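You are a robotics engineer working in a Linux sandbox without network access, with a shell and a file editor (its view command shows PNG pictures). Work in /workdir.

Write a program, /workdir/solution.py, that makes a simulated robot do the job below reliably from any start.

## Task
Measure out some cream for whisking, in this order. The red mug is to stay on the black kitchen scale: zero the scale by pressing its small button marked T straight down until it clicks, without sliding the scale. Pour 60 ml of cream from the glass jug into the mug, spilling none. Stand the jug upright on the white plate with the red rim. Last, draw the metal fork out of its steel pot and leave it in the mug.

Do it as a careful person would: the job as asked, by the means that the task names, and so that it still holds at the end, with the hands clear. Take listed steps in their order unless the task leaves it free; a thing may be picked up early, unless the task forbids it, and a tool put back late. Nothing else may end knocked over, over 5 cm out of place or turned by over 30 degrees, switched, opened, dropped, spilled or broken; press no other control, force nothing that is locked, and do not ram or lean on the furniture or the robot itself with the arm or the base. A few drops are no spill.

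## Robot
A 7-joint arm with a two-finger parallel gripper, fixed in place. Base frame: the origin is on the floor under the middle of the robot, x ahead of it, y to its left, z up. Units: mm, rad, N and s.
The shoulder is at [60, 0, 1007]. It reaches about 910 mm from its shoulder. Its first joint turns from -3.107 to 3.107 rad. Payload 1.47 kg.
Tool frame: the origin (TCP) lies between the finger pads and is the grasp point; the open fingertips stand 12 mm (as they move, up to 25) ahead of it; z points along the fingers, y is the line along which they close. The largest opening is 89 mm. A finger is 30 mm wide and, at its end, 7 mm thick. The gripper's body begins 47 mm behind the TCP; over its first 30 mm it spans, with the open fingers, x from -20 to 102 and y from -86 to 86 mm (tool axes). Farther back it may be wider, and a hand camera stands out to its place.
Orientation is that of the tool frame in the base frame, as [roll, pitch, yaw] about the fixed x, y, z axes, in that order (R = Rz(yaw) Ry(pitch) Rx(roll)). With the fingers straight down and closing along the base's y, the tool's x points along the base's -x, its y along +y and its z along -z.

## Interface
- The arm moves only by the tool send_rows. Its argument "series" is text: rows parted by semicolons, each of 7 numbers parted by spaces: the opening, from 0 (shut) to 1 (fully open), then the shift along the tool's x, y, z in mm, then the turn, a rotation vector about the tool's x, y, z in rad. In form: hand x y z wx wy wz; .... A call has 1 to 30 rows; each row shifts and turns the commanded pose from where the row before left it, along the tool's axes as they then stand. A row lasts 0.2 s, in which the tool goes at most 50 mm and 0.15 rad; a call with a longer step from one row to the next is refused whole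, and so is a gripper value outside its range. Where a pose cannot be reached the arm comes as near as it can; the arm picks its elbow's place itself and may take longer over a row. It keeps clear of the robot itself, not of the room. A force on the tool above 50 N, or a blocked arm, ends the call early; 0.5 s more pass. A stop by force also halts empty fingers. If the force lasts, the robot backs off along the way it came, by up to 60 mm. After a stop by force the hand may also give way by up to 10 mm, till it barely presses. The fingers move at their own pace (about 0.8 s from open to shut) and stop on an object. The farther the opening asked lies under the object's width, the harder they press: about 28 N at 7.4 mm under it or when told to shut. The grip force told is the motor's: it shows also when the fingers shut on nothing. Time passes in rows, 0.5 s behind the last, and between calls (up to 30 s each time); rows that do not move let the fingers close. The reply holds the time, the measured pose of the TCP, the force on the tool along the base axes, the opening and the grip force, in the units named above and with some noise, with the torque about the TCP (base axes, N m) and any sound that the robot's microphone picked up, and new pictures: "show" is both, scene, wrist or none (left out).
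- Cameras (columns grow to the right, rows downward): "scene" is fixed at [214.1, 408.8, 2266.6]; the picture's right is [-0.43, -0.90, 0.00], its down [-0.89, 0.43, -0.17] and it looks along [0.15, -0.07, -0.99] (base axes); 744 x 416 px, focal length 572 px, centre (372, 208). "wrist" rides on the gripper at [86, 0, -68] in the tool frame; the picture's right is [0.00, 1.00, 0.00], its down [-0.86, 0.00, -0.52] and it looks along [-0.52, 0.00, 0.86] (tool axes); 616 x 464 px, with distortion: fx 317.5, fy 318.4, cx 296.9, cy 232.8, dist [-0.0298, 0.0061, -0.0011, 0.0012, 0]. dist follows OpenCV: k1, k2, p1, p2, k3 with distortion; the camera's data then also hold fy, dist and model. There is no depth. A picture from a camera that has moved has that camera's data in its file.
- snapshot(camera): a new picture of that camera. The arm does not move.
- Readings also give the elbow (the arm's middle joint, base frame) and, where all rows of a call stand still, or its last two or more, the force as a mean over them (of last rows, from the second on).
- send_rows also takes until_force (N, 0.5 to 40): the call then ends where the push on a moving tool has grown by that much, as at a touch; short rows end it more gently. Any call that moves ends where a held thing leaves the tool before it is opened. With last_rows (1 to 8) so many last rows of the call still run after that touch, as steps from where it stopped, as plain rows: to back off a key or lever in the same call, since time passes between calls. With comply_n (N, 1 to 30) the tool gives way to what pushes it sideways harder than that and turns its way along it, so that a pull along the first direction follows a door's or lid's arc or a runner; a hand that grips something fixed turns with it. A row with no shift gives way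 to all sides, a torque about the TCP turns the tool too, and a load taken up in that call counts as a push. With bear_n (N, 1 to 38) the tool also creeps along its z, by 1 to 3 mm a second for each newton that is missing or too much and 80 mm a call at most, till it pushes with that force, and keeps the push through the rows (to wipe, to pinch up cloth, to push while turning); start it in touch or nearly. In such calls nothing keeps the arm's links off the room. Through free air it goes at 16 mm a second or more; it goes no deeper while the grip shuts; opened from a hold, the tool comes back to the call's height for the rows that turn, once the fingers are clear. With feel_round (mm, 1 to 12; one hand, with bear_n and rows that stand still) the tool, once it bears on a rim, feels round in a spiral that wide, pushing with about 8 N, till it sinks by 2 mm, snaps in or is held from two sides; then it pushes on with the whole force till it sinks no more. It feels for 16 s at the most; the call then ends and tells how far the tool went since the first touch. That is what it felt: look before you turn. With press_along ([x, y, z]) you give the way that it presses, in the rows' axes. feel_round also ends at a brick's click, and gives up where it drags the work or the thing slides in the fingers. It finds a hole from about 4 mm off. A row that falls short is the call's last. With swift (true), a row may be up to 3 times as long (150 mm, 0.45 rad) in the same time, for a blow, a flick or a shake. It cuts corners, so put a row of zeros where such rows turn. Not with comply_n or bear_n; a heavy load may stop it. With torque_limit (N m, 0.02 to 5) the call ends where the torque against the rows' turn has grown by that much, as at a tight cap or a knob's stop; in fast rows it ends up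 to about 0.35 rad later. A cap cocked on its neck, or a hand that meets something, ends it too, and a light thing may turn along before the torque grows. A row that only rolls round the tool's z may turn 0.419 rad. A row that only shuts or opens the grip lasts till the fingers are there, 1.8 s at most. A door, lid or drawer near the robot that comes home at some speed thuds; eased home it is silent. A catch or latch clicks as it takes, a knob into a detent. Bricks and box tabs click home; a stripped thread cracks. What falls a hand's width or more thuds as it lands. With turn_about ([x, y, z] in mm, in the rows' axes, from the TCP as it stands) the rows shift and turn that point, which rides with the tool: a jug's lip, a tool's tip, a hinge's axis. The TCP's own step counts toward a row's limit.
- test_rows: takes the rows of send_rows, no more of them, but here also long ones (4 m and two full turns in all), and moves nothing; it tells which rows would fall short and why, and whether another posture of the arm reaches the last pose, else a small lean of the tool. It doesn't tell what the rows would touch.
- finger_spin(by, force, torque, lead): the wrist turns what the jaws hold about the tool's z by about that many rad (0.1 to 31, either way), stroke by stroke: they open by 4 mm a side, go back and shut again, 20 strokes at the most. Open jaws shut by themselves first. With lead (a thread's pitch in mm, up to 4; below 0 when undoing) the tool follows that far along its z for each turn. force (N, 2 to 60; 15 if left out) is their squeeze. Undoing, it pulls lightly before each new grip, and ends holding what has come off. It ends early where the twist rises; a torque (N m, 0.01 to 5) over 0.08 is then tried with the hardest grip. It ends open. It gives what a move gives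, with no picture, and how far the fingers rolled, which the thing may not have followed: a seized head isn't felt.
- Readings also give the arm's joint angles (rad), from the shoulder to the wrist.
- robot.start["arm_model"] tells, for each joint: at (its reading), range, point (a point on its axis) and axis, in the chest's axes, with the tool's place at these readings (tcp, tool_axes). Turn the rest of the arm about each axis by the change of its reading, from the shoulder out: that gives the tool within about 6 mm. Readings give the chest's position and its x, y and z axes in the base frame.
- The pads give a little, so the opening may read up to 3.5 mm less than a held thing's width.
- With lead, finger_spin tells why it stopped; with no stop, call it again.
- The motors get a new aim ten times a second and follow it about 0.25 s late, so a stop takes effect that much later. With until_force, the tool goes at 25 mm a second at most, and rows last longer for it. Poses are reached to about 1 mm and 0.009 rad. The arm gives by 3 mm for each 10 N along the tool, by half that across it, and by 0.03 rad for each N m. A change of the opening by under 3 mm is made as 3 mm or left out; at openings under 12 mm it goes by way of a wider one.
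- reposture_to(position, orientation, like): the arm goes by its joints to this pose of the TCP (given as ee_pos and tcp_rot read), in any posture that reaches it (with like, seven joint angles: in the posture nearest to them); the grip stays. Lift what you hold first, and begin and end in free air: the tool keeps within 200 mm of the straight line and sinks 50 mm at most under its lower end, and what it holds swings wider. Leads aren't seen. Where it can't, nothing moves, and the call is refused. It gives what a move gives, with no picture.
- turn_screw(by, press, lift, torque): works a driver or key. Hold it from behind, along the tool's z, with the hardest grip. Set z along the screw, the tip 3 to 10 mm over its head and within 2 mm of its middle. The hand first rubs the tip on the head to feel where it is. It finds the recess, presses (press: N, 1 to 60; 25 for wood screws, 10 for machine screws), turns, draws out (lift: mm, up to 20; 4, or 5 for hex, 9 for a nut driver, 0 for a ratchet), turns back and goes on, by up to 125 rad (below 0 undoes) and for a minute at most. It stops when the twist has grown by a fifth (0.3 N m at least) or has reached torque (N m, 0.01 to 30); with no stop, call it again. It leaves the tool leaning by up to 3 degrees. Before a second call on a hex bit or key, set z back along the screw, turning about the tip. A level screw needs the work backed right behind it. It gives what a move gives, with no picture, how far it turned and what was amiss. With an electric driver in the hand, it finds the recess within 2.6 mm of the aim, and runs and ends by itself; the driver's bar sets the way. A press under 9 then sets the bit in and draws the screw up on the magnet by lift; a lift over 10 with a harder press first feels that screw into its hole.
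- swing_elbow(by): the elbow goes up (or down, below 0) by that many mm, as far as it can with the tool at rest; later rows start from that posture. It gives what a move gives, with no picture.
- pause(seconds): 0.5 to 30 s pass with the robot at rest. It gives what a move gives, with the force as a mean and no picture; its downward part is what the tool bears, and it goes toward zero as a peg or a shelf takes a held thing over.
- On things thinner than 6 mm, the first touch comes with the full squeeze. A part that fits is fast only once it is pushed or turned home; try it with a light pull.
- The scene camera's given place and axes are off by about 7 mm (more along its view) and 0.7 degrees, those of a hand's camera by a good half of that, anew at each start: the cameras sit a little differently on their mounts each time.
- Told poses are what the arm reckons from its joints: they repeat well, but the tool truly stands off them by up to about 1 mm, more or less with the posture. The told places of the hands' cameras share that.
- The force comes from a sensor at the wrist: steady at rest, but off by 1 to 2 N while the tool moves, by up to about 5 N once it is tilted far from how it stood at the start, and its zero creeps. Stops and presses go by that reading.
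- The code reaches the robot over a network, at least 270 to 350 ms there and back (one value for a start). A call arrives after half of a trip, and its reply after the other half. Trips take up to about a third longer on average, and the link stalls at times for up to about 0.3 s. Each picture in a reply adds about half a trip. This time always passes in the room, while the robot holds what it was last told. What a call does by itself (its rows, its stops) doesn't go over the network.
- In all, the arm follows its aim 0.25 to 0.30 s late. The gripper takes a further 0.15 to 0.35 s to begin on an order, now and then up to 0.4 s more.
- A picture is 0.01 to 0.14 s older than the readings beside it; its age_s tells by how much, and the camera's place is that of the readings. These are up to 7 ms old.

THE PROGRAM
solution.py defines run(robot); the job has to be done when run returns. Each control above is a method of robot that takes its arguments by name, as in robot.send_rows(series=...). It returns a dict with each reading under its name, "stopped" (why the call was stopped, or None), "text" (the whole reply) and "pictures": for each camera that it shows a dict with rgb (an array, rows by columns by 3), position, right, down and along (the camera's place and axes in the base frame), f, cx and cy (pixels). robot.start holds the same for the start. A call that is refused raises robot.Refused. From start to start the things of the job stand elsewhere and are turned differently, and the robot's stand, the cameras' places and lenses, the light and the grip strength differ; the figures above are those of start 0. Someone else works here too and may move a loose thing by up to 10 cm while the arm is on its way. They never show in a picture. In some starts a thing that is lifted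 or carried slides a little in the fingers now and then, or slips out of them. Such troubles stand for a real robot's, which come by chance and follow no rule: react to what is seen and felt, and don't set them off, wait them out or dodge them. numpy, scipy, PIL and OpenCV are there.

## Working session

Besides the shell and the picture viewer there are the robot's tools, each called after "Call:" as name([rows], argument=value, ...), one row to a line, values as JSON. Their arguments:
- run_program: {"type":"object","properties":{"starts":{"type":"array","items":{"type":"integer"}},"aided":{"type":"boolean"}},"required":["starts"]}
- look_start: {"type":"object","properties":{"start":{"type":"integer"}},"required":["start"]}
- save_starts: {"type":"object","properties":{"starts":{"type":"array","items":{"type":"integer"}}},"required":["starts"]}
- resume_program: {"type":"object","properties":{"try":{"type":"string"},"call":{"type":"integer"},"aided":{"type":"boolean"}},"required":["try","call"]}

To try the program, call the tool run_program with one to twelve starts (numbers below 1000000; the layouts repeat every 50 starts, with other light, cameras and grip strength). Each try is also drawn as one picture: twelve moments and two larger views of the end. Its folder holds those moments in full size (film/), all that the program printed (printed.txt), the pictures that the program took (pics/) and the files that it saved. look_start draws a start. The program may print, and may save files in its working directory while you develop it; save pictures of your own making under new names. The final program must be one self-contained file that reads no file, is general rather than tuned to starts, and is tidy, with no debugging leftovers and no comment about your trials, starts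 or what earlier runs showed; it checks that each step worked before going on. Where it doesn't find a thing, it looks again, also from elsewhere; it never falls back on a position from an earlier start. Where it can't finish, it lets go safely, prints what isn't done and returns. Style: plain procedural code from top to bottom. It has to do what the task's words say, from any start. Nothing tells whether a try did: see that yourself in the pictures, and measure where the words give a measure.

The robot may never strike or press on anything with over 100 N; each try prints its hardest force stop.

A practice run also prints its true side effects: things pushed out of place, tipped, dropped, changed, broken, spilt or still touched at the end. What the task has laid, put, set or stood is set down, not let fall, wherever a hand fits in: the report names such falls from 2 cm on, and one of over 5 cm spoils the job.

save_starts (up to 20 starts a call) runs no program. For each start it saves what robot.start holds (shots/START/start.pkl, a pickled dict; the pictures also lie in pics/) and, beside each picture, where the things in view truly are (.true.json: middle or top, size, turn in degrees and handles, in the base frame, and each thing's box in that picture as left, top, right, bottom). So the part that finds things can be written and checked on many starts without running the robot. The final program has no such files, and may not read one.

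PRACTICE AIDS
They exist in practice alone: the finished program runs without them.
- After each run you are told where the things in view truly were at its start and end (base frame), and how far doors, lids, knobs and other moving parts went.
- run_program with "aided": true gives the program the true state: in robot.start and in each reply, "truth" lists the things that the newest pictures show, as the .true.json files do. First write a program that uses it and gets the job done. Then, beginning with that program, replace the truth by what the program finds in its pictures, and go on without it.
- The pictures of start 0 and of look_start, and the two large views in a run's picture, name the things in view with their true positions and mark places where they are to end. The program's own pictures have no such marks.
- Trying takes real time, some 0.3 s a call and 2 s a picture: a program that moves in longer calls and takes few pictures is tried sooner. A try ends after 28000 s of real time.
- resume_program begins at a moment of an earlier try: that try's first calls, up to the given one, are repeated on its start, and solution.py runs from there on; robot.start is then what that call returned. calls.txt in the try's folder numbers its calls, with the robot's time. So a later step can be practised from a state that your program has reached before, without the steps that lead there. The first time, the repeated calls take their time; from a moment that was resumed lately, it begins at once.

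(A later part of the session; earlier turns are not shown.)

```bash
cd /workdir && sed -n 1,420p sol.py
```

```text
"""Zero the scale, pour 60 ml of cream into the mug, stand the jug on the plate, put the fork in the mug.

Things are found by fitting their outlines to the edges in the hand camera's pictures, and the
cream is measured by reading the scale's display. Lengths are in mm, angles in rad.
A place is a pair (point on the counter, heading); a pose is a pair (point, axes).
"""
import cv2
import numpy as np
from scipy.spatial.transform import Rotation

DEG = np.pi / 180
UP = np.array([0.0, 0.0, 1.0])
OPEN = 89.0
SHOULDER = np.array([60.0, 0.0, 1007.0])

WANTED = 60.0                               # grams; cream weighs 1 g per ml
GRAMS_PER_DEGREE = 12.0                     # what one more degree of tilt lets out of the jug

# The scale's axes: x to the right along its display, y away from it, z up from the counter.
DISPLAY = np.array([0.0, -85.4, 18.3])
BUTTON = np.array([54.5, -86.0, 21.0])
MUG_TOP = 110.0
PLATE_WELL = 8.0

# The jug's axes: z up from the middle of its foot, x away from its handle.
JUG_RADIUS, JUG_TOP, JUG_FOOT = 46.0, 130.0, 39.0
HANDLE_GRIP = np.array([-73.0, 0.0, 98.5])  # here the fingertips bear on the wall, so the jug cannot swing
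GRASP_TILT = 55 * DEG
CARRY_TILT = 20 * DEG                       # leaning forward eases the jug's twist on the pads
POUR_HEADING = 32 * DEG                     # from the scale's x axis
POUR_ROLL = 30 * DEG                        # pouring a little over the side leaves the display in view

FORK_LENGTH = 195.0
POT_TOP = 150.0
POT = 40.0, 7.0, 152.0                      # a vessel, as the fork feels it: its bore's radius, floor and top
MUG = 35.0, 25.0, 112.0

DIGIT_PITCH = 11.12
DIGITS = """
..++#+... ...+++... ..++#++.. ..++#+... ....+++.. .+++++++. ...++++.. ++++++++. ..+++++.. ..++#+...
.+#####.. ..####... .+#####+. .######+. ....###.. .######+. .+#####+. +#######. .######+. .######..
.##+.+#+. .##+##... +##+.+##. +##..+##. ...+###.. .##...... .##+.+##. .....+##. +##..+##. +##..+##.
+##...##. .+.+##... .++...##. .+...+##. ..+#+##.. .##...... .##...... .....##+. +##...##. +#+...##.
+##...##. ...+##... .....+##. .....+#+. ..##.##.. .##+##+.. +#+.++... ....+#+.. .##+.+#+. +#+...##.
+#+...##. ...+##... ....+##+. ...###+.. .+#..##.. +#######. +######+. ....##... ..####+.. +##..+##.
+#+...##. ...+##... ...+##+.. ...+###+. +#+..##.. .++..+##. +##+.+##. ...+#+... .##++##+. .#######.
+##...##. ...+##... ..+##+... .....+##. ##+++##+. ......##+ +##...##+ ...##.... +##...##. ..+++.##.
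.##...##. ...+##... .+##..... +++...##. ######### .+....##+ +##...##. ..+##.... +#+...##+ ......##.
.##+.+#+. ...+##... +##+..... +##..+##. .....##+. +##..+##. .##+.+##. ..+#+.... +##...##. .##..##+.
.+#####.. .#######+ +#######. .######+. .....##.. .######+. .+#####+. ..##+.... .######+. .+#####..
...+++... .+++++++. ++++++++. ..+++++.. .....++.. ..++++... ...++++.. ..+++.... ..++#++.. ..++++...
"""

now = {}        # the arm's latest readings, the hand camera's mount, and how the jug sits in the grip


class Trouble(Exception):
    """A step did not come out as it should."""


def require(condition, complaint):
    if not condition:
        raise Trouble(complaint)


# ---------------------------------------------------------------- geometry

def yaw(angle):
    return Rotation.from_rotvec(np.multiply.outer(angle, UP)).as_matrix()


def pitch(angle):
    return Rotation.from_rotvec(np.multiply.outer(angle, [0.0, 1.0, 0.0])).as_matrix()


def wrap(angle):
    return (angle + np.pi) % (2 * np.pi) - np.pi


def unit(vector):
    return vector / np.linalg.norm(vector, axis=-1, keepdims=True)


def bearing(point, origin=SHOULDER):
    return np.arctan2(point[1] - origin[1], point[0] - origin[0])


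def beside(place, offset):
    return place[0] + yaw(place[1]) @ offset


def within(place, point):
    return (point - place[0]) @ yaw(place[1])


def hand(heading, tilt):
    """Tool axes with the fingers swung up from straight down by tilt, the camera in front."""
    return yaw(heading) @ pitch(-tilt) @ np.diag([1.0, -1.0, -1.0])


def chain(corners, pieces):
    """An outline through these corners, as short segments. Its brighter side is on the left."""
    corners = np.array(corners, float)
    points = np.linspace(corners[:-1], corners[1:], pieces + 1, axis=1)
    return np.stack([points[:, :-1], points[:, 1:]], 2).reshape(-1, 2, 3)


def ring(radius, height, pieces=48):
    return chain(yaw(np.linspace(0, 2 * np.pi, pieces + 1)) @ [radius / np.cos(np.pi / pieces), 0, height], 1)


def oblong(middle, x, y, pieces):
    return chain([[-x, -y, 0], [x, -y, 0], [x, y, 0], [-x, y, 0], [-x, -y, 0]], pieces) + middle


def put(outline, points, axes=None):
    """The outline at one pose or at many."""
    if axes is not None:
        outline = outline @ np.swapaxes(axes, -1, -2)[..., None, :, :]
    return outline + points[..., None, None, :]


def level(xy):
    return np.concatenate([xy[..., :2], 0 * xy[..., :1]], -1)


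def grid(place, xs, ys, step):
    x, y = np.meshgrid(np.arange(*xs, step), np.arange(*ys, step))
    return np.column_stack([x.ravel(), y.ravel(), 0 * x.ravel()]) @ yaw(place[1]).T + place[0]


def peaks(points, marks, count, apart):
    found = []
    for k in np.argsort(-marks):
        if len(found) < count and all(np.linalg.norm(points[k] - other) > apart for other in found):
            found.append(points[k])
    return found


# ---------------------------------------------------------------- pictures and outline fitting

def camera(picture, shift=(0, 0, 0)):
    axes = np.column_stack([picture["right"], picture["down"], picture["along"]])
    return {"rgb": np.float32(picture["rgb"]), "at": picture["position"] + axes @ shift, "axes": axes,
            "focal": np.array([picture["f"], picture.get("fy", picture["f"])]),
            "centre": np.array([picture["cx"], picture["cy"]]),
            "dist": np.zeros(5) if picture.get("dist") is None else np.array(picture["dist"])}


def project(pic, points):
    local = np.float32((points - pic["at"]) @ pic["axes"])
    depth = np.maximum(local[..., 2], 1)
    x, y = np.clip(local[..., 0] / depth, -2, 2), np.clip(local[..., 1] / depth, -2, 2)
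    k1, k2, p1, p2, _ = np.float32(pic["dist"])
    r2 = x * x + y * y
    gain = 1 + r2 * (k1 + r2 * k2) + 2 * (p1 * y + p2 * x)
    return np.stack([x * gain + p2 * r2, y * gain + p1 * r2], -1) * pic["focal"] + pic["centre"]


def probe(image, pixels):
    values = cv2.remap(image, np.float32(pixels).reshape(-1, pixels.shape[-2], 2), None, cv2.INTER_LINEAR)
    return values.reshape(pixels.shape[:-1] + image.shape[2:])


def smooth(image, pixels):
    return cv2.GaussianBlur(image, (0, 0), pixels)


def edges(channel, faint, blur=0.8, either_way=False):
    """The directions of a channel's edges; those under `faint` levels a pixel count for little."""
    channel = smooth(channel, 0.7)
    slope = (cv2.Sobel(channel, -1, 1, 0) + 1j * cv2.Sobel(channel, -1, 0, 1)) / 8
    power = 2 if either_way else 1
    slope = (slope / np.hypot(abs(slope), faint)) ** power
    return smooth(np.float32(np.dstack([slope.real, slope.imag])), blur), power


def support(pic, field, outline):
    """How well each segment of the outline lies on an edge, from -1 to 1."""
    directions, power = field
    ends = project(pic, outline)
    along = ends[..., 1, :] - ends[..., 0, :]
    normal = along[..., 1] - 1j * along[..., 0]
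    normal = (normal / (abs(normal) + 1e-9)) ** power
    found = probe(directions, (ends[..., 0, :] + ends[..., 1, :]) / 2)
    return found[..., 0] * normal.real + found[..., 1] * normal.imag


def search(mark, slack, first=1200, rounds=10):
    """The offsets, about within the slack, that get the best mark, and that mark."""
    chance = np.random.default_rng(0)
    tries = chance.uniform(-1, 1, (first, len(slack))) * slack
    tries[0] = 0
    marks = mark(tries)
    for _ in range(rounds):
        keep = np.argsort(-marks)[:20]
        best = tries[keep]
        more = best[chance.integers(0, 8, 150)] + chance.normal(size=(150, 20)) @ (best - best.mean(0)) / 6
        tries, marks = np.vstack([best, more]), np.concatenate([marks[keep], mark(more)])
    return tries[np.argmax(marks)], marks.max()


def slide(pic, field, outline, guess, slack):
    """Where on the counter, near the guess, the outline fits best, and how well."""
    shift, mark = search(lambda x: support(pic, field, put(outline, guess + level(x))).mean(-1), [slack, slack],
                         first=int(200 + slack ** 2))
    return guess + level(shift), mark


def redness(pic):
    red, green = pic["rgb"][..., 0], pic["rgb"][..., 1]
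    return 200 * (red - green) / (red + green + 20)


def glass_edges(pic):
    return edges(pic["rgb"][..., 2], 2, either_way=True)


# ---------------------------------------------------------------- the arm

def tool():
    return np.array(now["ee_pos"], float), Rotation.from_euler("xyz", now["tcp_rot"]).as_matrix()


def steer(robot, way, opening, mm=45, rad=0.13, rest=0, start=None, **options):
    """Send the tool through the poses of the way, in rows of at most mm and rad. True unless stopped."""
    point, axes = start or tool()
    rows = []
    for next_point, next_axes in way:
        shift, turn = next_point - point, Rotation.from_matrix(axes.T @ next_axes).as_rotvec()
        count = int(max(np.linalg.norm(shift) / mm, np.linalg.norm(turn) / rad)) + 1
        for k in range(count):
            rows.append([*shift @ axes @ Rotation.from_rotvec(turn * k / count).as_matrix() / count, *turn / count])
        point, axes = next_point, next_axes
    rows += [[0] * 6] * rest
    for k in range(0, len(rows), 30):
        series = "; ".join("%.3f %.2f %.2f %.2f %.5f %.5f %.5f" % (opening / OPEN, *row) for row in rows[k:k + 30])
        now["heard"] = None
        now.update(robot.send_rows(series=series, **options))
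        if now["stopped"]:
            return False
    return True


def move(robot, way, opening, **options):
    """Steer through free air, and make sure of arriving."""
    require(steer(robot, way, opening, **options), "the hand was stopped on its way")
    point, axes = tool()
    astray = Rotation.from_matrix(axes.T @ way[-1][1]).magnitude()
    require(np.linalg.norm(point - way[-1][0]) < 12 and astray < 0.08, "a pose is out of reach")


def fingers_to(robot, opening):
    steer(robot, [], opening, rest=4)
    return now["gripper_width"]


def in_reach(point, axes):
    return np.linalg.norm(point - 290 * axes[:, 2] - SHOULDER) < 690


def viewpoint(eye, heading, ahead=0.0):
    """The tool's pose that has the camera at the eye, looking down or by an angle ahead."""
    axes = hand(heading, 31 * DEG + ahead)
    return eye - axes @ now["camera_at"], axes


def straighten_arm(robot, pose):
    """Go to a pose near by with the elbow up and the wrist unwound, which leaves the joints most room."""
    try:
        now.update(robot.reposture_to(position=pose[0].tolist(),
                                      orientation=Rotation.from_matrix(pose[1]).as_euler("xyz").tolist(),
                                      like=[float(bearing(pose[0])), -0.55, 0, 1.95, 0, 1.1, 0]))
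    except robot.Refused:
        move(robot, [pose], now["gripper_width"])


def look(robot):
    """A picture from the hand camera, with the tool's pose at that moment."""
    picture = robot.snapshot(camera="wrist")["pictures"]["wrist"]
    pic = camera(picture, now["camera_shift"])
    axes = Rotation.from_matrix(pic["axes"] @ now["camera_axes"].T).as_matrix()
    pic["tool"] = picture["position"] - axes @ now["camera_at"], axes
    return pic


def look_from(robot, eye, heading, ahead=0.0, opening=OPEN):
    move(robot, [viewpoint(eye, heading, ahead)], opening)
    return look(robot)


def overview(robot, place, offset, ahead=0.0):
    """Rise clear of everything and look at the counter from this offset to the place."""
    pose = viewpoint(beside(place, offset), place[1] + 90 * DEG, ahead)
    point, axes = tool()
    clear = min(pose[0][2], place[0][2] + 280)
    if point[2] < clear - 10:
        steer(robot, [(np.array([point[0], point[1], clear]), axes)], now["gripper_width"])
    straighten_arm(robot, pose)
    if now["gripper_width"] < OPEN - 3:
        fingers_to(robot, OPEN)
    return look(robot)


def calibrate_camera(robot):
    """The open fingers' outline shows how far the camera sits off its given place."""
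    pic = look(robot)
    y = now["gripper_width"] / 2
    finger = np.vstack([chain([[15, y + 3, 11.7], [15, y + 6, 11.7]], 2),
                        chain([[-10, y, 11.2], [10, y, 11.2]], 6),
                        chain([[-14.2, y, -12], [-14.2, y, 6]], 6),
                        chain([[15, y + 7.6, 10], [15, y + 7.6, 0]], 4),
                        chain([[15, y + 8.8, -7], [15, y + 8.8, -22]], 6)])
    both = put(np.vstack([finger, finger[:, ::-1] * [1, -1, 1]]), *pic["tool"])
    field = edges(pic["rgb"][..., 1], 12)
    shift, mark = search(lambda x: support(pic, field, put(both, -x @ pic["axes"].T)).mean(-1), [8, 8, 13], 6000, 14)
    require(mark > 0.35, "the fingers do not show clearly enough to place the camera")
    now["camera_shift"] = now["camera_shift"] + shift


# ---------------------------------------------------------------- the scale and the mug

def display_outline():
    return oblong(DISPLAY, 30.3, 12.3, 6)


def fit_scale(pic, guess, slack):
    """Fit display and body; slack holds mm sideways, the share of the distance, and the turn."""
    field = edges(pic["rgb"][..., 1], 20)
    outline = np.vstack([display_outline(), oblong([0, 0, 17], 84.5, 109.3, 6)[:, ::-1]])
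    display = beside(guess, DISPLAY)

    def poses(x):
        axes = yaw(guess[1] + x[..., 3])
        return display + level(x) + (display - pic["at"]) * x[..., 2:3] - axes @ DISPLAY, axes

    x, mark = search(lambda x: support(pic, field, put(outline, *poses(x))).mean(-1), [slack[0], *slack], rounds=14)
    return (poses(x)[0], guess[1] + x[3]), mark


def spot_scale(pic):
    """The scale's place, found by its display, a light oblong on black, or None."""
    green = smooth(pic["rgb"][..., 1], 0.6)
    guesses = []
    for threshold in (110, 80, 140, 55):
        for contour in cv2.findContours(np.uint8(green > threshold), cv2.RETR_LIST, cv2.CHAIN_APPROX_SIMPLE)[0]:
            if cv2.contourArea(contour) < 80:
                continue
            flat = cv2.undistortPoints(np.float32((contour - pic["centre"]) / pic["focal"]), np.eye(3), pic["dist"])
            rays = np.insert(flat[:, 0], 2, 1, axis=1) @ pic["axes"].T
            if rays[:, 2].max() > -0.2:
                continue
            cast = np.float32(1000 * rays[:, :2] / -rays[:, 2:])
            middle, (length, width), angle = cv2.minAreaRect(cast)
            if length < width:
                length, width, angle = width, length, angle + 90
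            if not 1.8 * width < length < 3.3 * width or cv2.contourArea(cast) < 0.6 * length * width:
                continue
            display = pic["at"] + np.array([*middle, -1000]) * 60 / length
            for heading in (angle * DEG, angle * DEG + np.pi):
                guess = display - yaw(heading) @ DISPLAY, heading
                body = project(pic, put(oblong([0, 0, 18], 72, 80, 5), guess[0], yaw(heading))[:, 0])
                known = any(np.linalg.norm(level(guess[0] - other[0])) < 40 for other in guesses)
                if 0 < np.median(probe(green, body)) < threshold and not known:
                    guesses.append(guess)
    fits = [fit_scale(pic, guess, [3, 0.08, 4 * DEG]) for guess in guesses[:24]]
    scale, mark = max(fits, key=lambda fit: fit[1], default=(None, 0))
    return scale if mark > 0.5 else None


def read_display(pic, scale):
    """The grams that the display shows, or None if no clear number is seen there."""
    green = np.ascontiguousarray(pic["rgb"][..., 1])
    axes = yaw(scale[1])
    at, mark = slide(pic, edges(green, 30), display_outline() @ axes.T, scale[0], 10)
    if mark < 0.5:
        return None
    rows = [line.split() for line in DIGITS.strip().splitlines()]
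    glyphs = [np.float32([["#+.".index(dot) for dot in row[digit]] for row in rows]) for digit in range(10)]
    glyphs = [smooth(cv2.resize(glyph, None, fx=3, fy=3), 1.0) for glyph in glyphs]
    x, y = np.meshgrid(np.arange(-16, 17), np.arange(20.5, -21, -1))
    cell = np.dstack([x, y, 0 * x]) * DIGIT_PITCH / 27 + DISPLAY + [0, 2.1, 0]
    for count in (3, 2, 1):
        number = ""
        for k in range(count):
            middle = (k - (count - 1) / 2 - 0.8) * DIGIT_PITCH
            patch = probe(green, project(pic, (cell + [middle, 0, 0]) @ axes.T + at))
            marks = [cv2.matchTemplate(patch, glyph, cv2.TM_CCOEFF_NORMED).max() for glyph in glyphs]
            if max(marks) > 0.75:
                number += str(np.argmax(marks))
        if len(number) == count:
            return int(number)
    return None


def find_scale(robot):
    """Find the scale roughly, in the first pictures or by looking round, and calibrate the camera over it."""
    scale = None
    for picture in robot.start["pictures"].values():
        scale = scale or spot_scale(camera(picture))
    point, axes = tool()
    heading = bearing(scale[0] if scale else point)
    lookout = SHOULDER + yaw(heading) @ [380, 0, 270]
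    steer(robot, [(lookout, axes)], OPEN)
    for pan in (0, -45, 45, -90, 90):
        if scale is None:
            straighten_arm(robot, (lookout, hand(heading + pan * DEG, 40 * DEG)))
            scale = spot_scale(look(robot))
    require(scale, "the scale is not to be seen")
    for sideways in (0, 40, -40):
        overview(robot, scale, [sideways, -20, 500], 6 * DEG)
        try:
            calibrate_camera(robot)
            return scale
        except Trouble:
            continue
    raise Trouble("the hand camera could not be calibrated")


def find_mug(pic, guess):
```

```bash
cd /workdir && sed -n 420,800p sol.py
```

```text
def find_mug(pic, guess):
    """The point of the counter under the middle of the mug's red rim, or None."""
    mug, mark = slide(pic, edges(-redness(pic), 6, 1.2), ring(37, MUG_TOP), guess, 60)
    return mug if mark > 0.4 else None


def survey_scale(robot, scale):
    """Measure the scale and the mug from close by, wherever they stand now; the hand ends over the display."""
    for offset in ([0, -20, 500], [-100, -60, 480], [100, -60, 480]):
        rough = spot_scale(overview(robot, scale, offset, 6 * DEG))
        if rough is None:
            continue
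        pic = look_from(robot, beside(rough, [0, -40, 360]), rough[1] + 90 * DEG)
        scale, mark = fit_scale(pic, rough, [6, 0.04, 2 * DEG])
        mug = find_mug(pic, scale[0])
        if mark > 0.5 and mug is not None:
            return scale, mug, pic
    raise Trouble("the scale with the mug on it is not to be seen")


def find_button(pic, scale):
    """The top of the button that is marked T, or None."""
    letter = chain([[-1, 2.6, 0], [-1, -4.7, 0], [1, -4.7, 0], [1, 2.6, 0], [4, 2.6, 0], [4, 4.7, 0],
                    [-4, 4.7, 0], [-4, 2.6, 0], [-1, 2.6, 0]], 2)
    button, mark = slide(pic, edges(pic["rgb"][..., 1], 10), letter @ yaw(scale[1]).T, beside(scale, BUTTON), 12)
    return button if mark > 0.2 else None


def zero_scale(robot, scale):
    """Press the T button with the shut fingertips till it clicks, and see that the display shows 0."""
    scale, _, pic = survey_scale(robot, scale)
    button = find_button(pic, scale)
    require(button is not None, "the T button is not to be seen")
    down = hand(scale[1], 0)
    move(robot, [(button + 150 * UP, hand(scale[1] + 45 * DEG, 10 * DEG)), (button + 120 * UP, down)], 0)
    move(robot, [(button + 60 * UP, down)], 0, mm=25)
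    button = find_button(look(robot), scale)
    require(button is not None, "the T button has moved")
    move(robot, [(button + 33 * UP, down)], 0, mm=15, rest=1)
    steer(robot, [(button + 14 * UP, down)], 0, mm=1.5, until_force=5)
    clicked = "click" in str(now["heard"])
    move(robot, [(button + 190 * UP, down)], 0)
    pic = look_from(robot, beside(scale, [0, -60, 320]), scale[1] + 90 * DEG)
    require(clicked, "the T button did not click")
    require(read_display(pic, scale) == 0, "the display does not show 0")
    return scale


# ---------------------------------------------------------------- the plate

def find_plate(pic, guess, slack):
    """The middle of the red-rimmed white plate within the slack of the guess, or None."""
    red = smooth(redness(pic), 1.0)
    spokes = ring(1, 0, 32)[:, 0]

    def mark(points):
        inside, *band = [probe(red, project(pic, points[:, None] + spokes * radius + 24 * UP))
                         for radius in (80, 90, 92.5, 95)]
        return (np.clip(np.max(band, 0) - inside, 0, 25) / 25 * np.clip(2 - abs(inside) / 12, 0, 1)).mean(-1)

    points = grid((guess, 0), (-slack, slack), (-slack, slack), 5.0)
    best = points[np.argmax(mark(points))]
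    field = edges(-red, 3, 2.5)
    plate, fit = slide(pic, field, ring(90, 24), best, 8)
    return plate if fit > 0.15 else None


def survey_plate(robot, scale):
    for offset in ([100, -60, 500], [0, -100, 520], [-100, -60, 500]):
        plate = find_plate(overview(robot, scale, offset), beside(scale, [2 * offset[0], 0, 0]), 260)
        if plate is not None:
            return plate
    raise Trouble("the plate is not to be seen")


# ---------------------------------------------------------------- the jug

def rim_outline():
    return np.vstack([ring(JUG_RADIUS - 1.3, JUG_TOP), ring(JUG_RADIUS + 1.3, JUG_TOP)])


def spot_jug(pic, scale):
    """The likeliest spots for the jug: a pale round patch of cream under a ring of glass."""
    red, blue = smooth(pic["rgb"][..., 0], 1.2), smooth(pic["rgb"][..., 2], 1.2)
    pale = np.minimum(2 * blue - red, blue)
    points = grid(scale, (-340, 340), (-220, 220), 4.0)
    cream = np.vstack([ring(26, 60, 8), ring(12, 60, 4), ring(20, 30, 4)])
    inner = np.sort(probe(pale, project(pic, points[:, None] + cream[:, 0])))[:, 2]
    outer = np.sort(probe(pale, project(pic, points[:, None] + ring(68, 40, 16)[:, 0])))[:, 10]
    contrast = (inner - outer) / np.percentile(blue, 90)
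    keep = np.argsort(-contrast)[:1500]
    points, field = points[keep], edges(pale, 3, 1.5)
    surface = np.max([np.sort(support(pic, field, put(ring(39, height, 24), points)))[:, :16].mean(-1)
                      for height in (45, 55, 65, 75)], 0)
    rim = support(pic, glass_edges(pic), put(ring(JUG_RADIUS, JUG_TOP, 32), points)).mean(-1)
    return peaks(points, 3 * np.minimum(contrast[keep], 0.2) + surface + rim, 2, 60)


def fit_handle(pics, foot, headings):
    """The heading at which the handle's two outlines show best in these pictures, and how well."""
    spine = chain([[-50, 0, 115.5], [-57, 0, 116], [-66, 0, 113], [-74, 0, 104], [-79, 0, 87], [-77, 0, 68],
                   [-72, 0, 54], [-63, 0, 43]], 3)
    spine = put(spine, foot, yaw(headings))
    marks = 0
    for pic in pics:
        side = np.cross(spine[..., 1, :] - spine[..., 0, :], spine[..., 0, :] - pic["at"])[..., None, :]
        side *= 5.5 / np.linalg.norm(side, axis=-1, keepdims=True)
        marks = marks + support(pic, glass_edges(pic), np.concatenate([spine + side, spine - side], 1)).mean(-1)
    return headings[np.argmax(marks)], marks.max() / len(pics)


def find_jug(robot, scale):
    """The jug's place: its rim is measured from straight above, its handle from three sides."""
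    away = scale[1] + 90 * DEG
    for offset in ([-180, -50, 500], [0, -90, 520], [-120, 40, 480], [120, -50, 500]):
        for spot in spot_jug(overview(robot, scale, offset), scale):
            top = look_from(robot, spot + 340 * UP, away)
            foot, mark = slide(top, glass_edges(top), rim_outline(), spot, 40)
            white = probe(top["rgb"][..., 1].copy(), project(top, foot + ring(15, 60, 8)[:, 0]))
            if mark < 0.42 or np.median(white) < np.median(top["rgb"][..., 1]) * 0.8:
                continue
            inward = yaw(bearing(scale[0], foot))[:, 0]
            pics = [top, look_from(robot, foot - 80 * yaw(scale[1])[:, 0] + 340 * UP, away),
                    look_from(robot, foot + 100 * inward + 340 * UP, away)]
            heading, mark = fit_handle(pics, foot, np.arange(-180, 180) * DEG)
            if mark > 0.16:
                return foot, heading
    raise Trouble("the jug is not to be seen")


def plan_turn(jug, goal):
    """Tool poses that pinch the rim away from the handle and take the jug as near to the goal as the arm can."""
    for tilt in np.arange(0, 35, 5) * DEG:
        for turn in wrap(goal[1] - jug[1]) * np.array([1, 0.5, 0.25]):
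            for heading in bearing(jug[0]) - turn / 2 + np.array([0, 20, -20, 40, -40, 60, -60]) * DEG:
                for side in (1, -1):
                    way = [(jug[0] + (goal[0] - jug[0]) * k + yaw(heading + turn * k) @ [0, side * 45.5, JUG_TOP + 5],
                            hand(heading + turn * k, tilt)) for k in np.linspace(0, 1, int(abs(turn) / 0.1) + 4)]
                    off_handle = np.cos(heading + side * 90 * DEG - jug[1]) > -0.5
                    if off_handle and all(in_reach(point + 45 * UP, axes) for point, axes in way):
                        return way, (goal[0], jug[1] + turn)
    raise Trouble("the jug is out of reach")


def turn_jug(robot, jug, goal):
    """Turn and draw the jug on the counter by its rim; gives its new place."""
    way, reached = plan_turn(jug, goal)
    point, axes = way[0]
    move(robot, [(point + 85 * UP, axes), (point + 45 * UP, axes)], 30)
    pic = look(robot)
    foot, mark = slide(pic, glass_edges(pic), rim_outline(), jug[0], 8)
    require(mark > 0.25 and np.linalg.norm(foot - jug[0]) < 7, "the jug has moved")
    move(robot, [way[0]], 30, mm=10, until_force=6)
    require(2 < fingers_to(robot, 0) < 12, "the fingers missed the jug's rim")
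    move(robot, way[1:], 0, mm=12)
    fingers_to(robot, 30)
    point, axes = tool()
    move(robot, [(point + 50 * UP, axes)], 30, mm=25)
    return reached


def holding(foot, axes, back=0.0):
    """The tool's pose that gives the jug this pose, as it now sits in the grip."""
    frame = axes @ pitch(-now["slip"][3])
    tool_axes = frame @ hand(0, GRASP_TILT)
    return foot + axes @ HANDLE_GRIP - frame @ now["slip"][:3] - back * tool_axes[:, 2], tool_axes


def held(tool_pose, slip):
    """The jug's pose in a tool at this pose, for one slip (a shift and a swing) or for many."""
    frame = tool_pose[1] @ hand(0, GRASP_TILT).T
    axes = frame @ pitch(slip[..., 3])
    return tool_pose[0] + slip[..., :3] @ frame.T - axes @ HANDLE_GRIP, axes


def carry_tilt():
    """A jug that has swung in the grip is left to hang so."""
    return CARRY_TILT + max(now["slip"][3], 0)


def carrying(place, tilt, height):
    """The tool's pose with the jug over the place, tipped about the front edge of its foot."""
    axes = yaw(place[1]) @ pitch(tilt)
    return holding(beside(place, [JUG_FOOT, 0, height]) - axes @ [JUG_FOOT, 0, 0], axes)


def track_jug(pic):
    """See by its rim how the jug sits in the grip; False if the rim does not show."""
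    require(now["gripper_width"] > 6, "the jug has left the grip")
    field, rim = glass_edges(pic), rim_outline()
    for guess, slack, tries in ((now["slip"], [4, 2, 4, 6 * DEG], 1500),
                                ([0, 0, -14, 20 * DEG], [12, 5, 26, 35 * DEG], 30000)):
        change, mark = search(lambda x: support(pic, field, put(rim, *held(pic["tool"], guess + x))).mean(-1),
                              slack, tries)
        if mark > 0.36:
            now["slip"] = guess + change
            return True
    return False


def check_grip(pic):
    require(track_jug(pic), "the jug's rim is not to be seen in the grip")
    require(now["slip"][2] > -7 and now["slip"][3] < 9 * DEG, "the jug has slid in the fingers")


def face_handle(robot, jug, back, height):
    """Look at the jug from behind its handle and measure its place anew."""
    now["slip"] = np.zeros(4)
    move(robot, [holding(jug[0] + height * UP, yaw(jug[1]), back)], 40, mm=30)
    pic = look(robot)
    foot, mark = slide(pic, glass_edges(pic), rim_outline(), jug[0], 20)
    heading, handle_mark = fit_handle([pic], foot, jug[1] + np.arange(-25, 26) * DEG)
    require(mark > 0.33 and handle_mark > 0.2, "the jug is not where it should be")
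    return foot, heading


def lift_jug(robot, jug):
    """Take the jug by its handle, with the fingertips right up to its wall, and lift it a little."""
    jug = face_handle(robot, jug, 60, 35)
    jug = face_handle(robot, jug, 42, 0)
    jug = beside(jug, [2, 0, 0]), jug[1]
    move(robot, [carrying(jug, 0, 0)], 40, mm=10, until_force=6)
    require(8 < fingers_to(robot, 0) < 16, "the fingers missed the jug's handle")
    check_grip(look(robot))
    now["jug_from"] = jug
    move(robot, [carrying(jug, 0, 30)], 0, mm=10)
    check_grip(look(robot))


def facing_out(scale, point):
    """The heading for a jug at this point that has its handle toward the counter's front."""
    return bearing(point, beside(scale, [0, -140, 0]))


def take_jug(robot, scale, jug):
    """Bring the jug to where the arm has room behind its handle, without drawing it across the scale, and lift it."""
    for _ in range(5):
        x, y, _ = within(scale, jug[0])
        if x > 0:
            goal = jug[0], facing_out(scale, jug[0])
        else:
            goal = beside(scale, [-170, 0 if x < -135 else y, 0]), scale[1] + POUR_HEADING + POUR_ROLL
        if abs(wrap(goal[1] - jug[1])) < 12 * DEG and np.linalg.norm(goal[0] - jug[0]) < 25:
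            straighten_arm(robot, viewpoint(jug[0] + 340 * UP, scale[1] + 90 * DEG))
            lift_jug(robot, jug)
            return
        jug = turn_jug(robot, jug, goal)
        top = overview(robot, (jug[0], scale[1]), [0, 0, 340])
        foot, mark = slide(top, glass_edges(top), rim_outline(), jug[0], 25)
        require(mark > 0.42, "the jug did not follow the hand")
        jug = foot, fit_handle([top], foot, jug[1] + np.arange(-25, 26) * DEG)[0]
    raise Trouble("the jug's handle does not come round")


def carry_way(place):
    """Tool poses that carry the jug to just above a place; a long way goes higher than the mug."""
    point, axes = tool()
    way = [carrying(place, carry_tilt(), 35)]
    if np.linalg.norm(level(way[0][0] - point)) > 110:
        over = carrying(place, carry_tilt(), MUG_TOP + 28)
        way = [(np.array([point[0], point[1], max(point[2], over[0][2])]), axes), over] + way
    return way


def set_jug_down(robot, ground):
    """Lower the jug onto the front edge of its foot, rock it upright, let go and draw the hand back."""
    def toe():
        foot, axes = held(tool(), now["slip"])
        return foot + JUG_FOOT * axes[:, 0], axes

    for _ in range(3):
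        point, axes = tool()
        steer(robot, [(point - (toe()[0][2] - ground + 12) * UP, axes)], 0, mm=2.5, until_force=3.5)
        track_jug(look(robot))
        if toe()[0][2] < ground + 8:
            break
    edge, axes = toe()
    heading = np.arctan2(axes[1, 0], axes[0, 0])
    place = beside((edge, heading), [-JUG_FOOT, 0, 0]), heading
    steer(robot, [carrying(place, tilt, 1) for tilt in np.linspace(np.arcsin(-axes[2, 0]), 0, 5)], 0, mm=8, rad=0.06)
    steer(robot, [carrying(place, 0, -10)], 0, mm=2, until_force=3.5)
    fingers_to(robot, 40)
    now["jug_from"] = None
    point, axes = tool()
    steer(robot, [(point - 45 * axes[:, 2], axes)], 40, mm=15)


def pouring(scale, mug, tilt, before=15.0):
    """The tool's pose with the jug's lip that far before the mug's middle and its wall clear of the mug's rim."""
    heading = scale[1] + POUR_HEADING
    tilt = max(tilt, carry_tilt())
    height = 10 + np.clip(41 - before, 0, None) * np.tan(92.6 * DEG - max(tilt, 32 * DEG)) + 0.5 * (before - 15)
    tipped = yaw(heading) @ pitch(tilt)
    lip = beside((mug, heading), [-before, 0, MUG_TOP + height])
    return holding(lip - tipped @ [JUG_RADIUS, 0, JUG_TOP], tipped @ yaw(POUR_ROLL))


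def weigh(robot, scale):
    for _ in range(3):
        pic = look(robot)
        grams = read_display(pic, scale)
        if grams is not None:
            return grams, pic
    raise Trouble("the display cannot be read")


def dose(robot, scale, mug, tilt, grams):
    """Tilt on in ever finer steps till the display is about to show what is wanted; gives the last tilt."""
    begun, gain, aim, slip = grams, 0, pouring(scale, mug, tilt), now["slip"]
    while grams + 0.8 * gain < WANTED - 0.3:
        degrees = (WANTED - grams - 2.5 * gain) / GRAMS_PER_DEGREE
        if grams == begun:
            tilt += np.clip(0.5 * degrees, 0.15, 1.5) * DEG
        else:
            tilt += np.clip(0.3 * degrees, 0.12 if gain < 2 else 0, 0.6) * DEG
            now["first_tilt"] = tilt - 4 * DEG
        require(tilt < 95 * DEG, "the jug is empty")
        start, aim = aim, pouring(scale, mug, tilt)
        move(robot, [aim], 0, mm=10, rad=0.03, start=start)
        shown, pic = weigh(robot, scale)
        require(-8 < shown - grams < 45, "the display jumps")
        gain, grams = max(shown - grams, 0), shown
        if grams + 0.8 * gain < WANTED - 0.3:
            check_grip(pic)
            now["slip"] = slip      # following the small changes would jolt the stream
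    return tilt


def pour_cream(robot, scale, mug):
    """Pour from the lifted jug, and top up till the display at rest shows what is wanted; gives the grams."""
    move(robot, [carrying(now["jug_from"], 0, 90)], 0, mm=12)       # the display and the mug come into view
    grams, pic = weigh(robot, scale)
    if grams >= WANTED - 1:
        return grams
    check_grip(pic)
    seen = find_mug(pic, mug)
    require(seen is not None and np.linalg.norm(seen - mug) < 8, "the mug has moved")
    tilt = now["first_tilt"]
    move(robot, [pouring(scale, mug, CARRY_TILT, 80)], 0, mm=14, rad=0.05)
    try:
        move(robot, [pouring(scale, mug, 30 * DEG, 35), pouring(scale, mug, tilt - 9 * DEG)], 0, mm=10, rad=0.05)
        for _ in range(4):
            move(robot, [pouring(scale, mug, tilt)], 0, mm=8, rad=0.02)
            tilt = dose(robot, scale, mug, tilt, grams)
            move(robot, [pouring(scale, mug, tilt - 9 * DEG)], 0, mm=15, rad=0.08, rest=4)
            grams = weigh(robot, scale)[0]
            if grams >= WANTED - 1:
                break
    finally:
        way_back = ((40 * DEG, 15), (30 * DEG, 35), (CARRY_TILT, 80))
        steer(robot, [pouring(scale, mug, *stage) for stage in way_back], 0, mm=14, rad=0.07)
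    return weigh(robot, scale)[0]


def stand_jug_on_plate(robot, scale, plate):
    """Carry the jug to the plate, following it if it has moved, and see that the jug stands in its middle."""
    track_jug(look(robot))
    for _ in range(5):
        move(robot, carry_way((plate + PLATE_WELL * UP, facing_out(scale, plate))), 0, mm=18, rad=0.06)
        pic = look(robot)
        track_jug(pic)
        expected, plate = plate, find_plate(pic, plate, 130)
        require(plate is not None, "the plate is not to be seen past the jug")
        if np.linalg.norm(plate - expected) > 15:
            continue
        place = plate + PLATE_WELL * UP, facing_out(scale, plate)
        move(robot, [carrying(place, carry_tilt(), 30)], 0, mm=8, rad=0.04)
        set_jug_down(robot, place[0][2])
        jug = face_handle(robot, place, 60, 35)
        plate = find_plate(look(robot), plate, 130)
        require(plate is not None, "the plate is not to be seen round the jug")
        if np.linalg.norm(level(jug[0] - plate)) < 25:
            return
        lift_jug(robot, jug)
    raise Trouble("the jug does not come to stand in the plate's middle")


# ---------------------------------------------------------------- the fork

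def tines_outline():
    """Eight edges of four segments. z runs from the tips, which bend toward -x, to the end of the handle."""
```

```bash
cd /workdir && sed -n 800,1090p sol.py
```

```text
    """Eight edges of four segments. z runs from the tips, which bend toward -x, to the end of the handle."""
    return np.vstack([chain([[-4, y + 0.6 * side, 1], [0, y + 1.1 * side, 20], [0, y + 1.3 * side, 38]], 2)[:, ::side]
                      for y in (-9.8, -3.3, 3.3, 9.8) for side in (-1, 1)])


def fork_outline():
    half = np.vstack([chain([[0, 0, 39], [0, 12, 39], [0, 12, 57], [0, 4, 57], [0, 3.1, 78]], 2),
                      chain([[0, 3.1, 78], [0, 10.5, 185]], 8),
                      chain([[0, 10.5, 185], [0, 5.5, FORK_LENGTH], [0, 0, FORK_LENGTH]], 1)])
    return np.vstack([tines_outline(), half, half * [1, -1, 1]])


def leaning(stance, vessel):
    """The pose, from the vessel's foot, of a fork that leans against its rim.

    A stance holds the heading of the touch, the lean outward and sideways, the twist, and small
    allowances outward and upward."""
    bore, floor, top = vessel
    _, outward, sideways, _, wider, higher = np.split(stance, 6, -1)
    out, along, _ = np.moveaxis(yaw(stance[..., 0]), -1, 0)
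    up = unit(out * np.tan(outward) + along * np.tan(sideways) + UP)
    inside = np.minimum((top - floor) / up[..., 2:], 2 * bore / np.hypot(up[..., :1], up[..., 1:2]))
    face = unit(np.cross(up, along))
    tip = out * (bore + wider) + UP * (top + higher) + up * (FORK_LENGTH - inside)
    return tip, np.stack([face, np.cross(face, up), -up], -1) @ yaw(stance[..., 3])


def fit_fork(views, vessel):
    """The fork's pose in a vessel, and how well it shows; a view is a picture and the vessel's foot in it."""
    tines, fields = tines_outline(), [edges(np.sqrt(pic["rgb"][..., 1]), 0.2, 0.5) for pic, _ in views]

    def mark(stances):
        """Steel shows lighter or darker than what is behind it, but alike in all four tines."""
        tip, axes = leaning(stances, vessel)
        marks = 0
        for (pic, foot), field in zip(views, fields):
            rows = support(pic, field, put(tines, foot + tip, axes)).reshape(-1, 8, 4).mean(1)
            face_on = abs((unit(pic["at"] - foot - tip) * axes[..., 0]).sum(-1))
            marks += (abs(rows).mean(-1) - 0.2) * np.minimum(face_on / 0.4, 1)
        end = level(tip + FORK_LENGTH * axes[..., 2])
        at_rest = 1 + 0.3 * np.linalg.norm(level(axes[..., 2]), axis=-1)    # a fork mostly leans as far as it can
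        return marks / len(views) * at_rest * (np.linalg.norm(end, axis=-1) < vessel[0] + 2)

    fits = []
    for lean, twist, wider in ((2, 0, -4), (15, 0, -2), (28, 0, -1), (44, 0, -1), (26, 90, -11)):
        stance = np.array([0, lean * DEG, 0, twist * DEG, wider, 3])
        for slack in ([np.pi, 8 * DEG, 6 * DEG, 30 * DEG, 2, 1], [8 * DEG, 6 * DEG, 6 * DEG, np.pi, 3, 4]):
            change, best = search(lambda x: mark(stance + x), slack, 8000, 18)
            stance = stance + change
        fits.append((leaning(stance, vessel), best))
    return max(fits, key=lambda fit: fit[1])


def pot_edges(pic):
    return edges(-np.sqrt(pic["rgb"][..., 1]), 0.6, 1.2)


def find_fork(robot, scale):
    """The foot of the fork's pot, which is known by the size of its dark mouth, and the fork's pose in it."""
    mouth = ring(43, POT_TOP, 32)
    for offset in ([-40, 20, 480], [-160, 0, 480], [100, 0, 480]):
        pic = overview(robot, scale, offset, 18 * DEG)
        points = grid(scale, (-340, 340), (0, 380), 3.0)
        marks = support(pic, pot_edges(pic), put(mouth, points)).mean(-1)
        pot, mark = slide(pic, pot_edges(pic), mouth, points[np.argmax(marks)], 5)
        if mark < 0.45:
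            continue
        views = []
        for shift, pan, ahead in (([60, -130, 370], 110, 18), ([-110, -70, 330], 70, 20), ([0, -25, 360], 90, 0)):
            pic = look_from(robot, beside((pot, scale[1]), shift), scale[1] + pan * DEG, ahead * DEG, 44)
            foot, mark = slide(pic, pot_edges(pic), mouth, pot, 20)
            require(mark > 0.4, "the fork's pot is not where it was")
            views.append((pic, foot))
        (tip, axes), mark = fit_fork(views, POT)
        require(mark > 0.07, "the fork is not to be seen in its pot")
        return foot, foot + tip, axes
    raise Trouble("the fork's pot is not to be seen")


def fork_grip(scale, pot, tip, fork_axes):
    """The tool's pose that takes the fork's head just over the rim, by its edges as far as there is room.

    The hand keeps off the utensils on the right, and lies low when it has to reach across the pot."""
    _, across, down = fork_axes.T
    point = tip + down * min((pot[2] + POT_TOP + 29 - tip[2]) / down[2], 22)
    middle = scale[1] + 70 * DEG
    askew = wrap(2 * (np.arctan2(across[0], -across[1]) - middle)) / 2
    least = 25 * DEG if within((pot, scale[1]), point)[1] < -10 else 60 * DEG
    for heading in middle + np.clip(askew, np.array([-40, -20, 0, 20]) * DEG, 56 * DEG):
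        in_line = np.arctan2(down @ yaw(heading)[:, 0], -down[2])
        for tilt in np.arange(max(in_line, least), min(72 * DEG, in_line + 92 * DEG), 2 * DEG):
            _, y, z = hand(heading, tilt).T
            y = unit(y - down * (y @ down))
            x = unit(np.cross(y, z))
            axes = np.column_stack([x, y, np.cross(x, y)])
            if in_reach(point, axes):
                return point, axes
    raise Trouble("the fork is out of reach")


def fork_swing(axes):
    """How much steeper than the fingers a fork with these axes hangs."""
    return np.arctan2(-axes[..., 0, 2], axes[..., 2, 2])


def track_fork(pic):
    """See how the fork sits between the fingers, unless it hangs so steeply that the camera looks along it."""
    require(now["gripper_width"] > 0.8, "the fork has left the grip")
    field, outline = edges(np.sqrt(pic["rgb"][..., 1]), 0.2, either_way=True), fork_outline()
    tip, axes = now["fork"]

    def poses(x):
        return tip + x[..., :3] + [0, 0, 5], Rotation.from_rotvec(x[..., 3:]).as_matrix() @ axes

    def mark(x):
        fork = poses(x)
        return support(pic, field, put(put(outline, *fork), *pic["tool"])).mean(-1) * (fork_swing(fork[1]) < 32 * DEG)

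    if fork_swing(axes) < 28 * DEG:
        change, best = search(mark, [12, 3, 18, 3 * DEG, 25 * DEG, 6 * DEG], 10000, 14)
        if best > 0.45:
            now["fork"] = poses(change)


def fork_end(pose):
    tip, axes = now["fork"]
    return pose[0] + pose[1] @ (tip + FORK_LENGTH * axes[:, 2])


def fork_over(place, vessel, height, axes=None):
    """The tool's pose with the fork's end at this height, and what is under the rim in the vessel's middle.

    Unless the tool's axes are given, the fork leans a little less than it would rest: toward the robot, or
    away from it where the wrist would come too near the shoulder."""
    bore, floor, top = vessel
    lean, swing = np.arctan2(2 * bore - 22, top - floor), fork_swing(now["fork"][1])
    tilt = swing - lean if vessel == MUG and swing > 38 * DEG else min(swing + lean, 86 * DEG)
    for axes in [hand(place[1], tilt + more * DEG) for more in range(0, 30, 2)] if axes is None else [axes]:
        down = axes @ now["fork"][1][:, 2]
        end = place[0] + height * UP + level(down) / -down[2] * max(top - height, 0) / 2
        point = end - fork_end((np.zeros(3), axes))
        if in_reach(point, axes):
            break
    return point, axes


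def stand_fork(robot, place, vessel):
    """Lower the fork till its end meets the vessel's floor, let go and draw back; False if it meets the rim."""
    _, floor, top = vessel

    def height():
        return (fork_end(tool()) - place[0])[2]

    require(now["gripper_width"] > 0.8, "the fork has left the grip")
    stages = np.clip(height(), floor + 20, 90), floor + 20
    steer(robot, [fork_over(place, vessel, stage) for stage in stages], 0, mm=6, rad=0.06, until_force=6)
    if now["gripper_width"] > 0.8 and height() > top - 25:
        return False
    for _ in range(2):
        if now["gripper_width"] > 0.8 and height() > floor + 4:
            steer(robot, [fork_over(place, vessel, floor - 10)], 0, mm=1.5, until_force=3.5)
    fingers_to(robot, 45)
    point, axes = tool()
    steer(robot, [(point - 70 * axes[:, 2] + 20 * UP, axes)], 45, mm=15)
    return True


def draw_fork(robot, scale, choosy):
    """Take the fork by its head and draw it out of the pot; gives the hand's heading.

    While choosy, a fork that is held flat or has slid is stood back in the pot, to be taken anew."""
    pot, tip, fork_axes = find_fork(robot, scale)
    point, axes = fork_grip(scale, pot, tip, fork_axes)
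    move(robot, [(point - 50 * axes[:, 2], axes)], 44, mm=30)
    steer(robot, [(point, axes)], 44, mm=8, until_force=4)
    require(np.linalg.norm(tool()[0] - point) < 10, "the way to the fork is blocked")
    point, axes = tool()
    require(0.8 < fingers_to(robot, 0) < 30, "the fingers missed the fork")
    now["fork"] = (tip - point) @ axes * [1, 0, 1], axes.T @ fork_axes

    # The fork is first brought to lean toward the robot, so that the hand rises clear of what hangs on the wall.
    place = pot, scale[1] + 118 * DEG
    height = (fork_end((point, axes)) - pot)[2]
    turn = Rotation.from_matrix(axes.T @ fork_over(place, POT, height)[1]).as_rotvec()
    move(robot, [fork_over(place, POT, height + 24 * share, axes @ Rotation.from_rotvec(turn * share).as_matrix())
                 for share in (0.25, 0.5, 0.75, 1)], 0, mm=10, rad=0.06)
    near = beside(place, [-18, 0, 0]), place[1]
    well_held = now["gripper_width"] > 15 or not choosy
    if well_held:
        move(robot, [fork_over(near, POT, max(height + 24, 110))], 0, mm=12, rad=0.06)
        track_fork(look(robot))
        well_held = now["fork"][0] @ now["fork"][1][:, 2] < 11 or not choosy
    if not well_held:
        stand_fork(robot, place, POT)
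        raise Trouble("the fork was badly held and is back in its pot")
    move(robot, [fork_over(near, POT, stage) for stage in (140, POT_TOP + 30)], 0, mm=14, rad=0.06)
    return place[1]


def put_fork_in_mug(robot, mug, heading):
    """Carry the fork over the mug, see where both now are, and stand the one in the other."""
    track_fork(look(robot))
    point, axes = tool()
    way = [(point + max(mug[2] + POT_TOP + 25 - fork_end((point, axes))[2], 0) * UP, axes)]
    for _ in range(3):
        move(robot, way + [fork_over((mug, heading), MUG, POT_TOP + 20)], 0, mm=25, rad=0.08)
        pic, way = look(robot), []
        track_fork(pic)
        seen = find_mug(pic, mug)
        mug = mug if seen is None else seen
        move(robot, [fork_over((mug, heading), MUG, MUG_TOP + 20)], 0, mm=15, rad=0.08)
        if stand_fork(robot, (mug, heading), MUG):
            return
    raise Trouble("the fork does not go into the mug")


def fork_is_in_mug(robot, scale, grams):
    """Whether the scale bears the fork on top of the cream, and the fork is seen leaning in the mug."""
    scale, mug, pic = survey_scale(robot, scale)
    if weigh(robot, scale)[0] < grams + 25:
        return False, mug
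    if fit_fork([(pic, mug)], MUG)[1] > 0.32:
        return True, mug
    pic = look_from(robot, beside((mug, scale[1]), [-150, -70, 370]), scale[1] + 70 * DEG, 15 * DEG)
    return fit_fork([(pic, mug)], MUG)[1] > 0.32, mug


# ---------------------------------------------------------------- the job

def let_go_safely(robot):
    """Set down whatever is still in the hand, open the fingers and draw back."""
    if now["gripper_force"] > 10 and now["gripper_width"] > 6 and now["jug_from"]:
        foot, _ = held(tool(), now["slip"])
        if np.linalg.norm(level(foot - now["jug_from"][0])) > 35:
            steer(robot, carry_way(now["jug_from"]), 0, mm=18, rad=0.06)
        set_jug_down(robot, now["jug_from"][0][2])
        return
    if now["gripper_force"] > 10 and now["gripper_width"] > 0.8:
        point, axes = tool()
        steer(robot, [(point - 200 * UP, axes)], 0, mm=4, until_force=4)
    now["jug_from"] = None
    opening = max(now["gripper_width"], 40)
    fingers_to(robot, opening)
    point, axes = tool()
    steer(robot, [(point - 50 * axes[:, 2], axes)], opening, mm=15)


def run(robot):
    now.update(robot.start, camera_shift=np.zeros(3), slip=np.zeros(4), jug_from=None, first_tilt=45 * DEG)
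    point, axes = tool()
    wrist = camera(robot.start["pictures"]["wrist"])
    now.update(camera_at=(wrist["at"] - point) @ axes, camera_axes=axes.T @ wrist["axes"])

    to_do = ["zero the scale", "pour the cream", "stand the jug on the plate", "put the fork in the mug"]
    scale, grams = None, 0
    for attempt in range(10):
        try:
            scale = scale or find_scale(robot)
            if "zero the scale" in to_do:
                scale = zero_scale(robot, scale)
                to_do.remove("zero the scale")
            if "stand the jug on the plate" in to_do:
                plate = survey_plate(robot, scale)
                scale, mug, _ = survey_scale(robot, scale)
                jug = find_jug(robot, scale)
                if "pour the cream" in to_do:
                    take_jug(robot, scale, jug)
                    grams = pour_cream(robot, scale, mug)
                    require(grams >= WANTED - 2, "only %d g were poured" % grams)
                    print("Poured %d g of cream." % grams)
                    to_do.remove("pour the cream")
                    stand_jug_on_plate(robot, scale, plate)
                elif np.linalg.norm(level(jug[0] - plate)) > 25:
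                    take_jug(robot, scale, jug)
                    stand_jug_on_plate(robot, scale, plate)
                to_do.remove("stand the jug on the plate")
            done, mug = fork_is_in_mug(robot, scale, grams)
            if not done:
                put_fork_in_mug(robot, mug, draw_fork(robot, scale, choosy=attempt < 5))
                require(fork_is_in_mug(robot, scale, grams)[0], "the fork is not in the mug")
            print("All done.")
            return
        except (Trouble, robot.Refused) as trouble:
            print("While trying to %s: %s." % (to_do[0], trouble))
        try:
            let_go_safely(robot)
        except (Trouble, robot.Refused) as trouble:
            print("While letting go: %s." % trouble)
    print("Not done: %s." % ", ".join(to_do))
```

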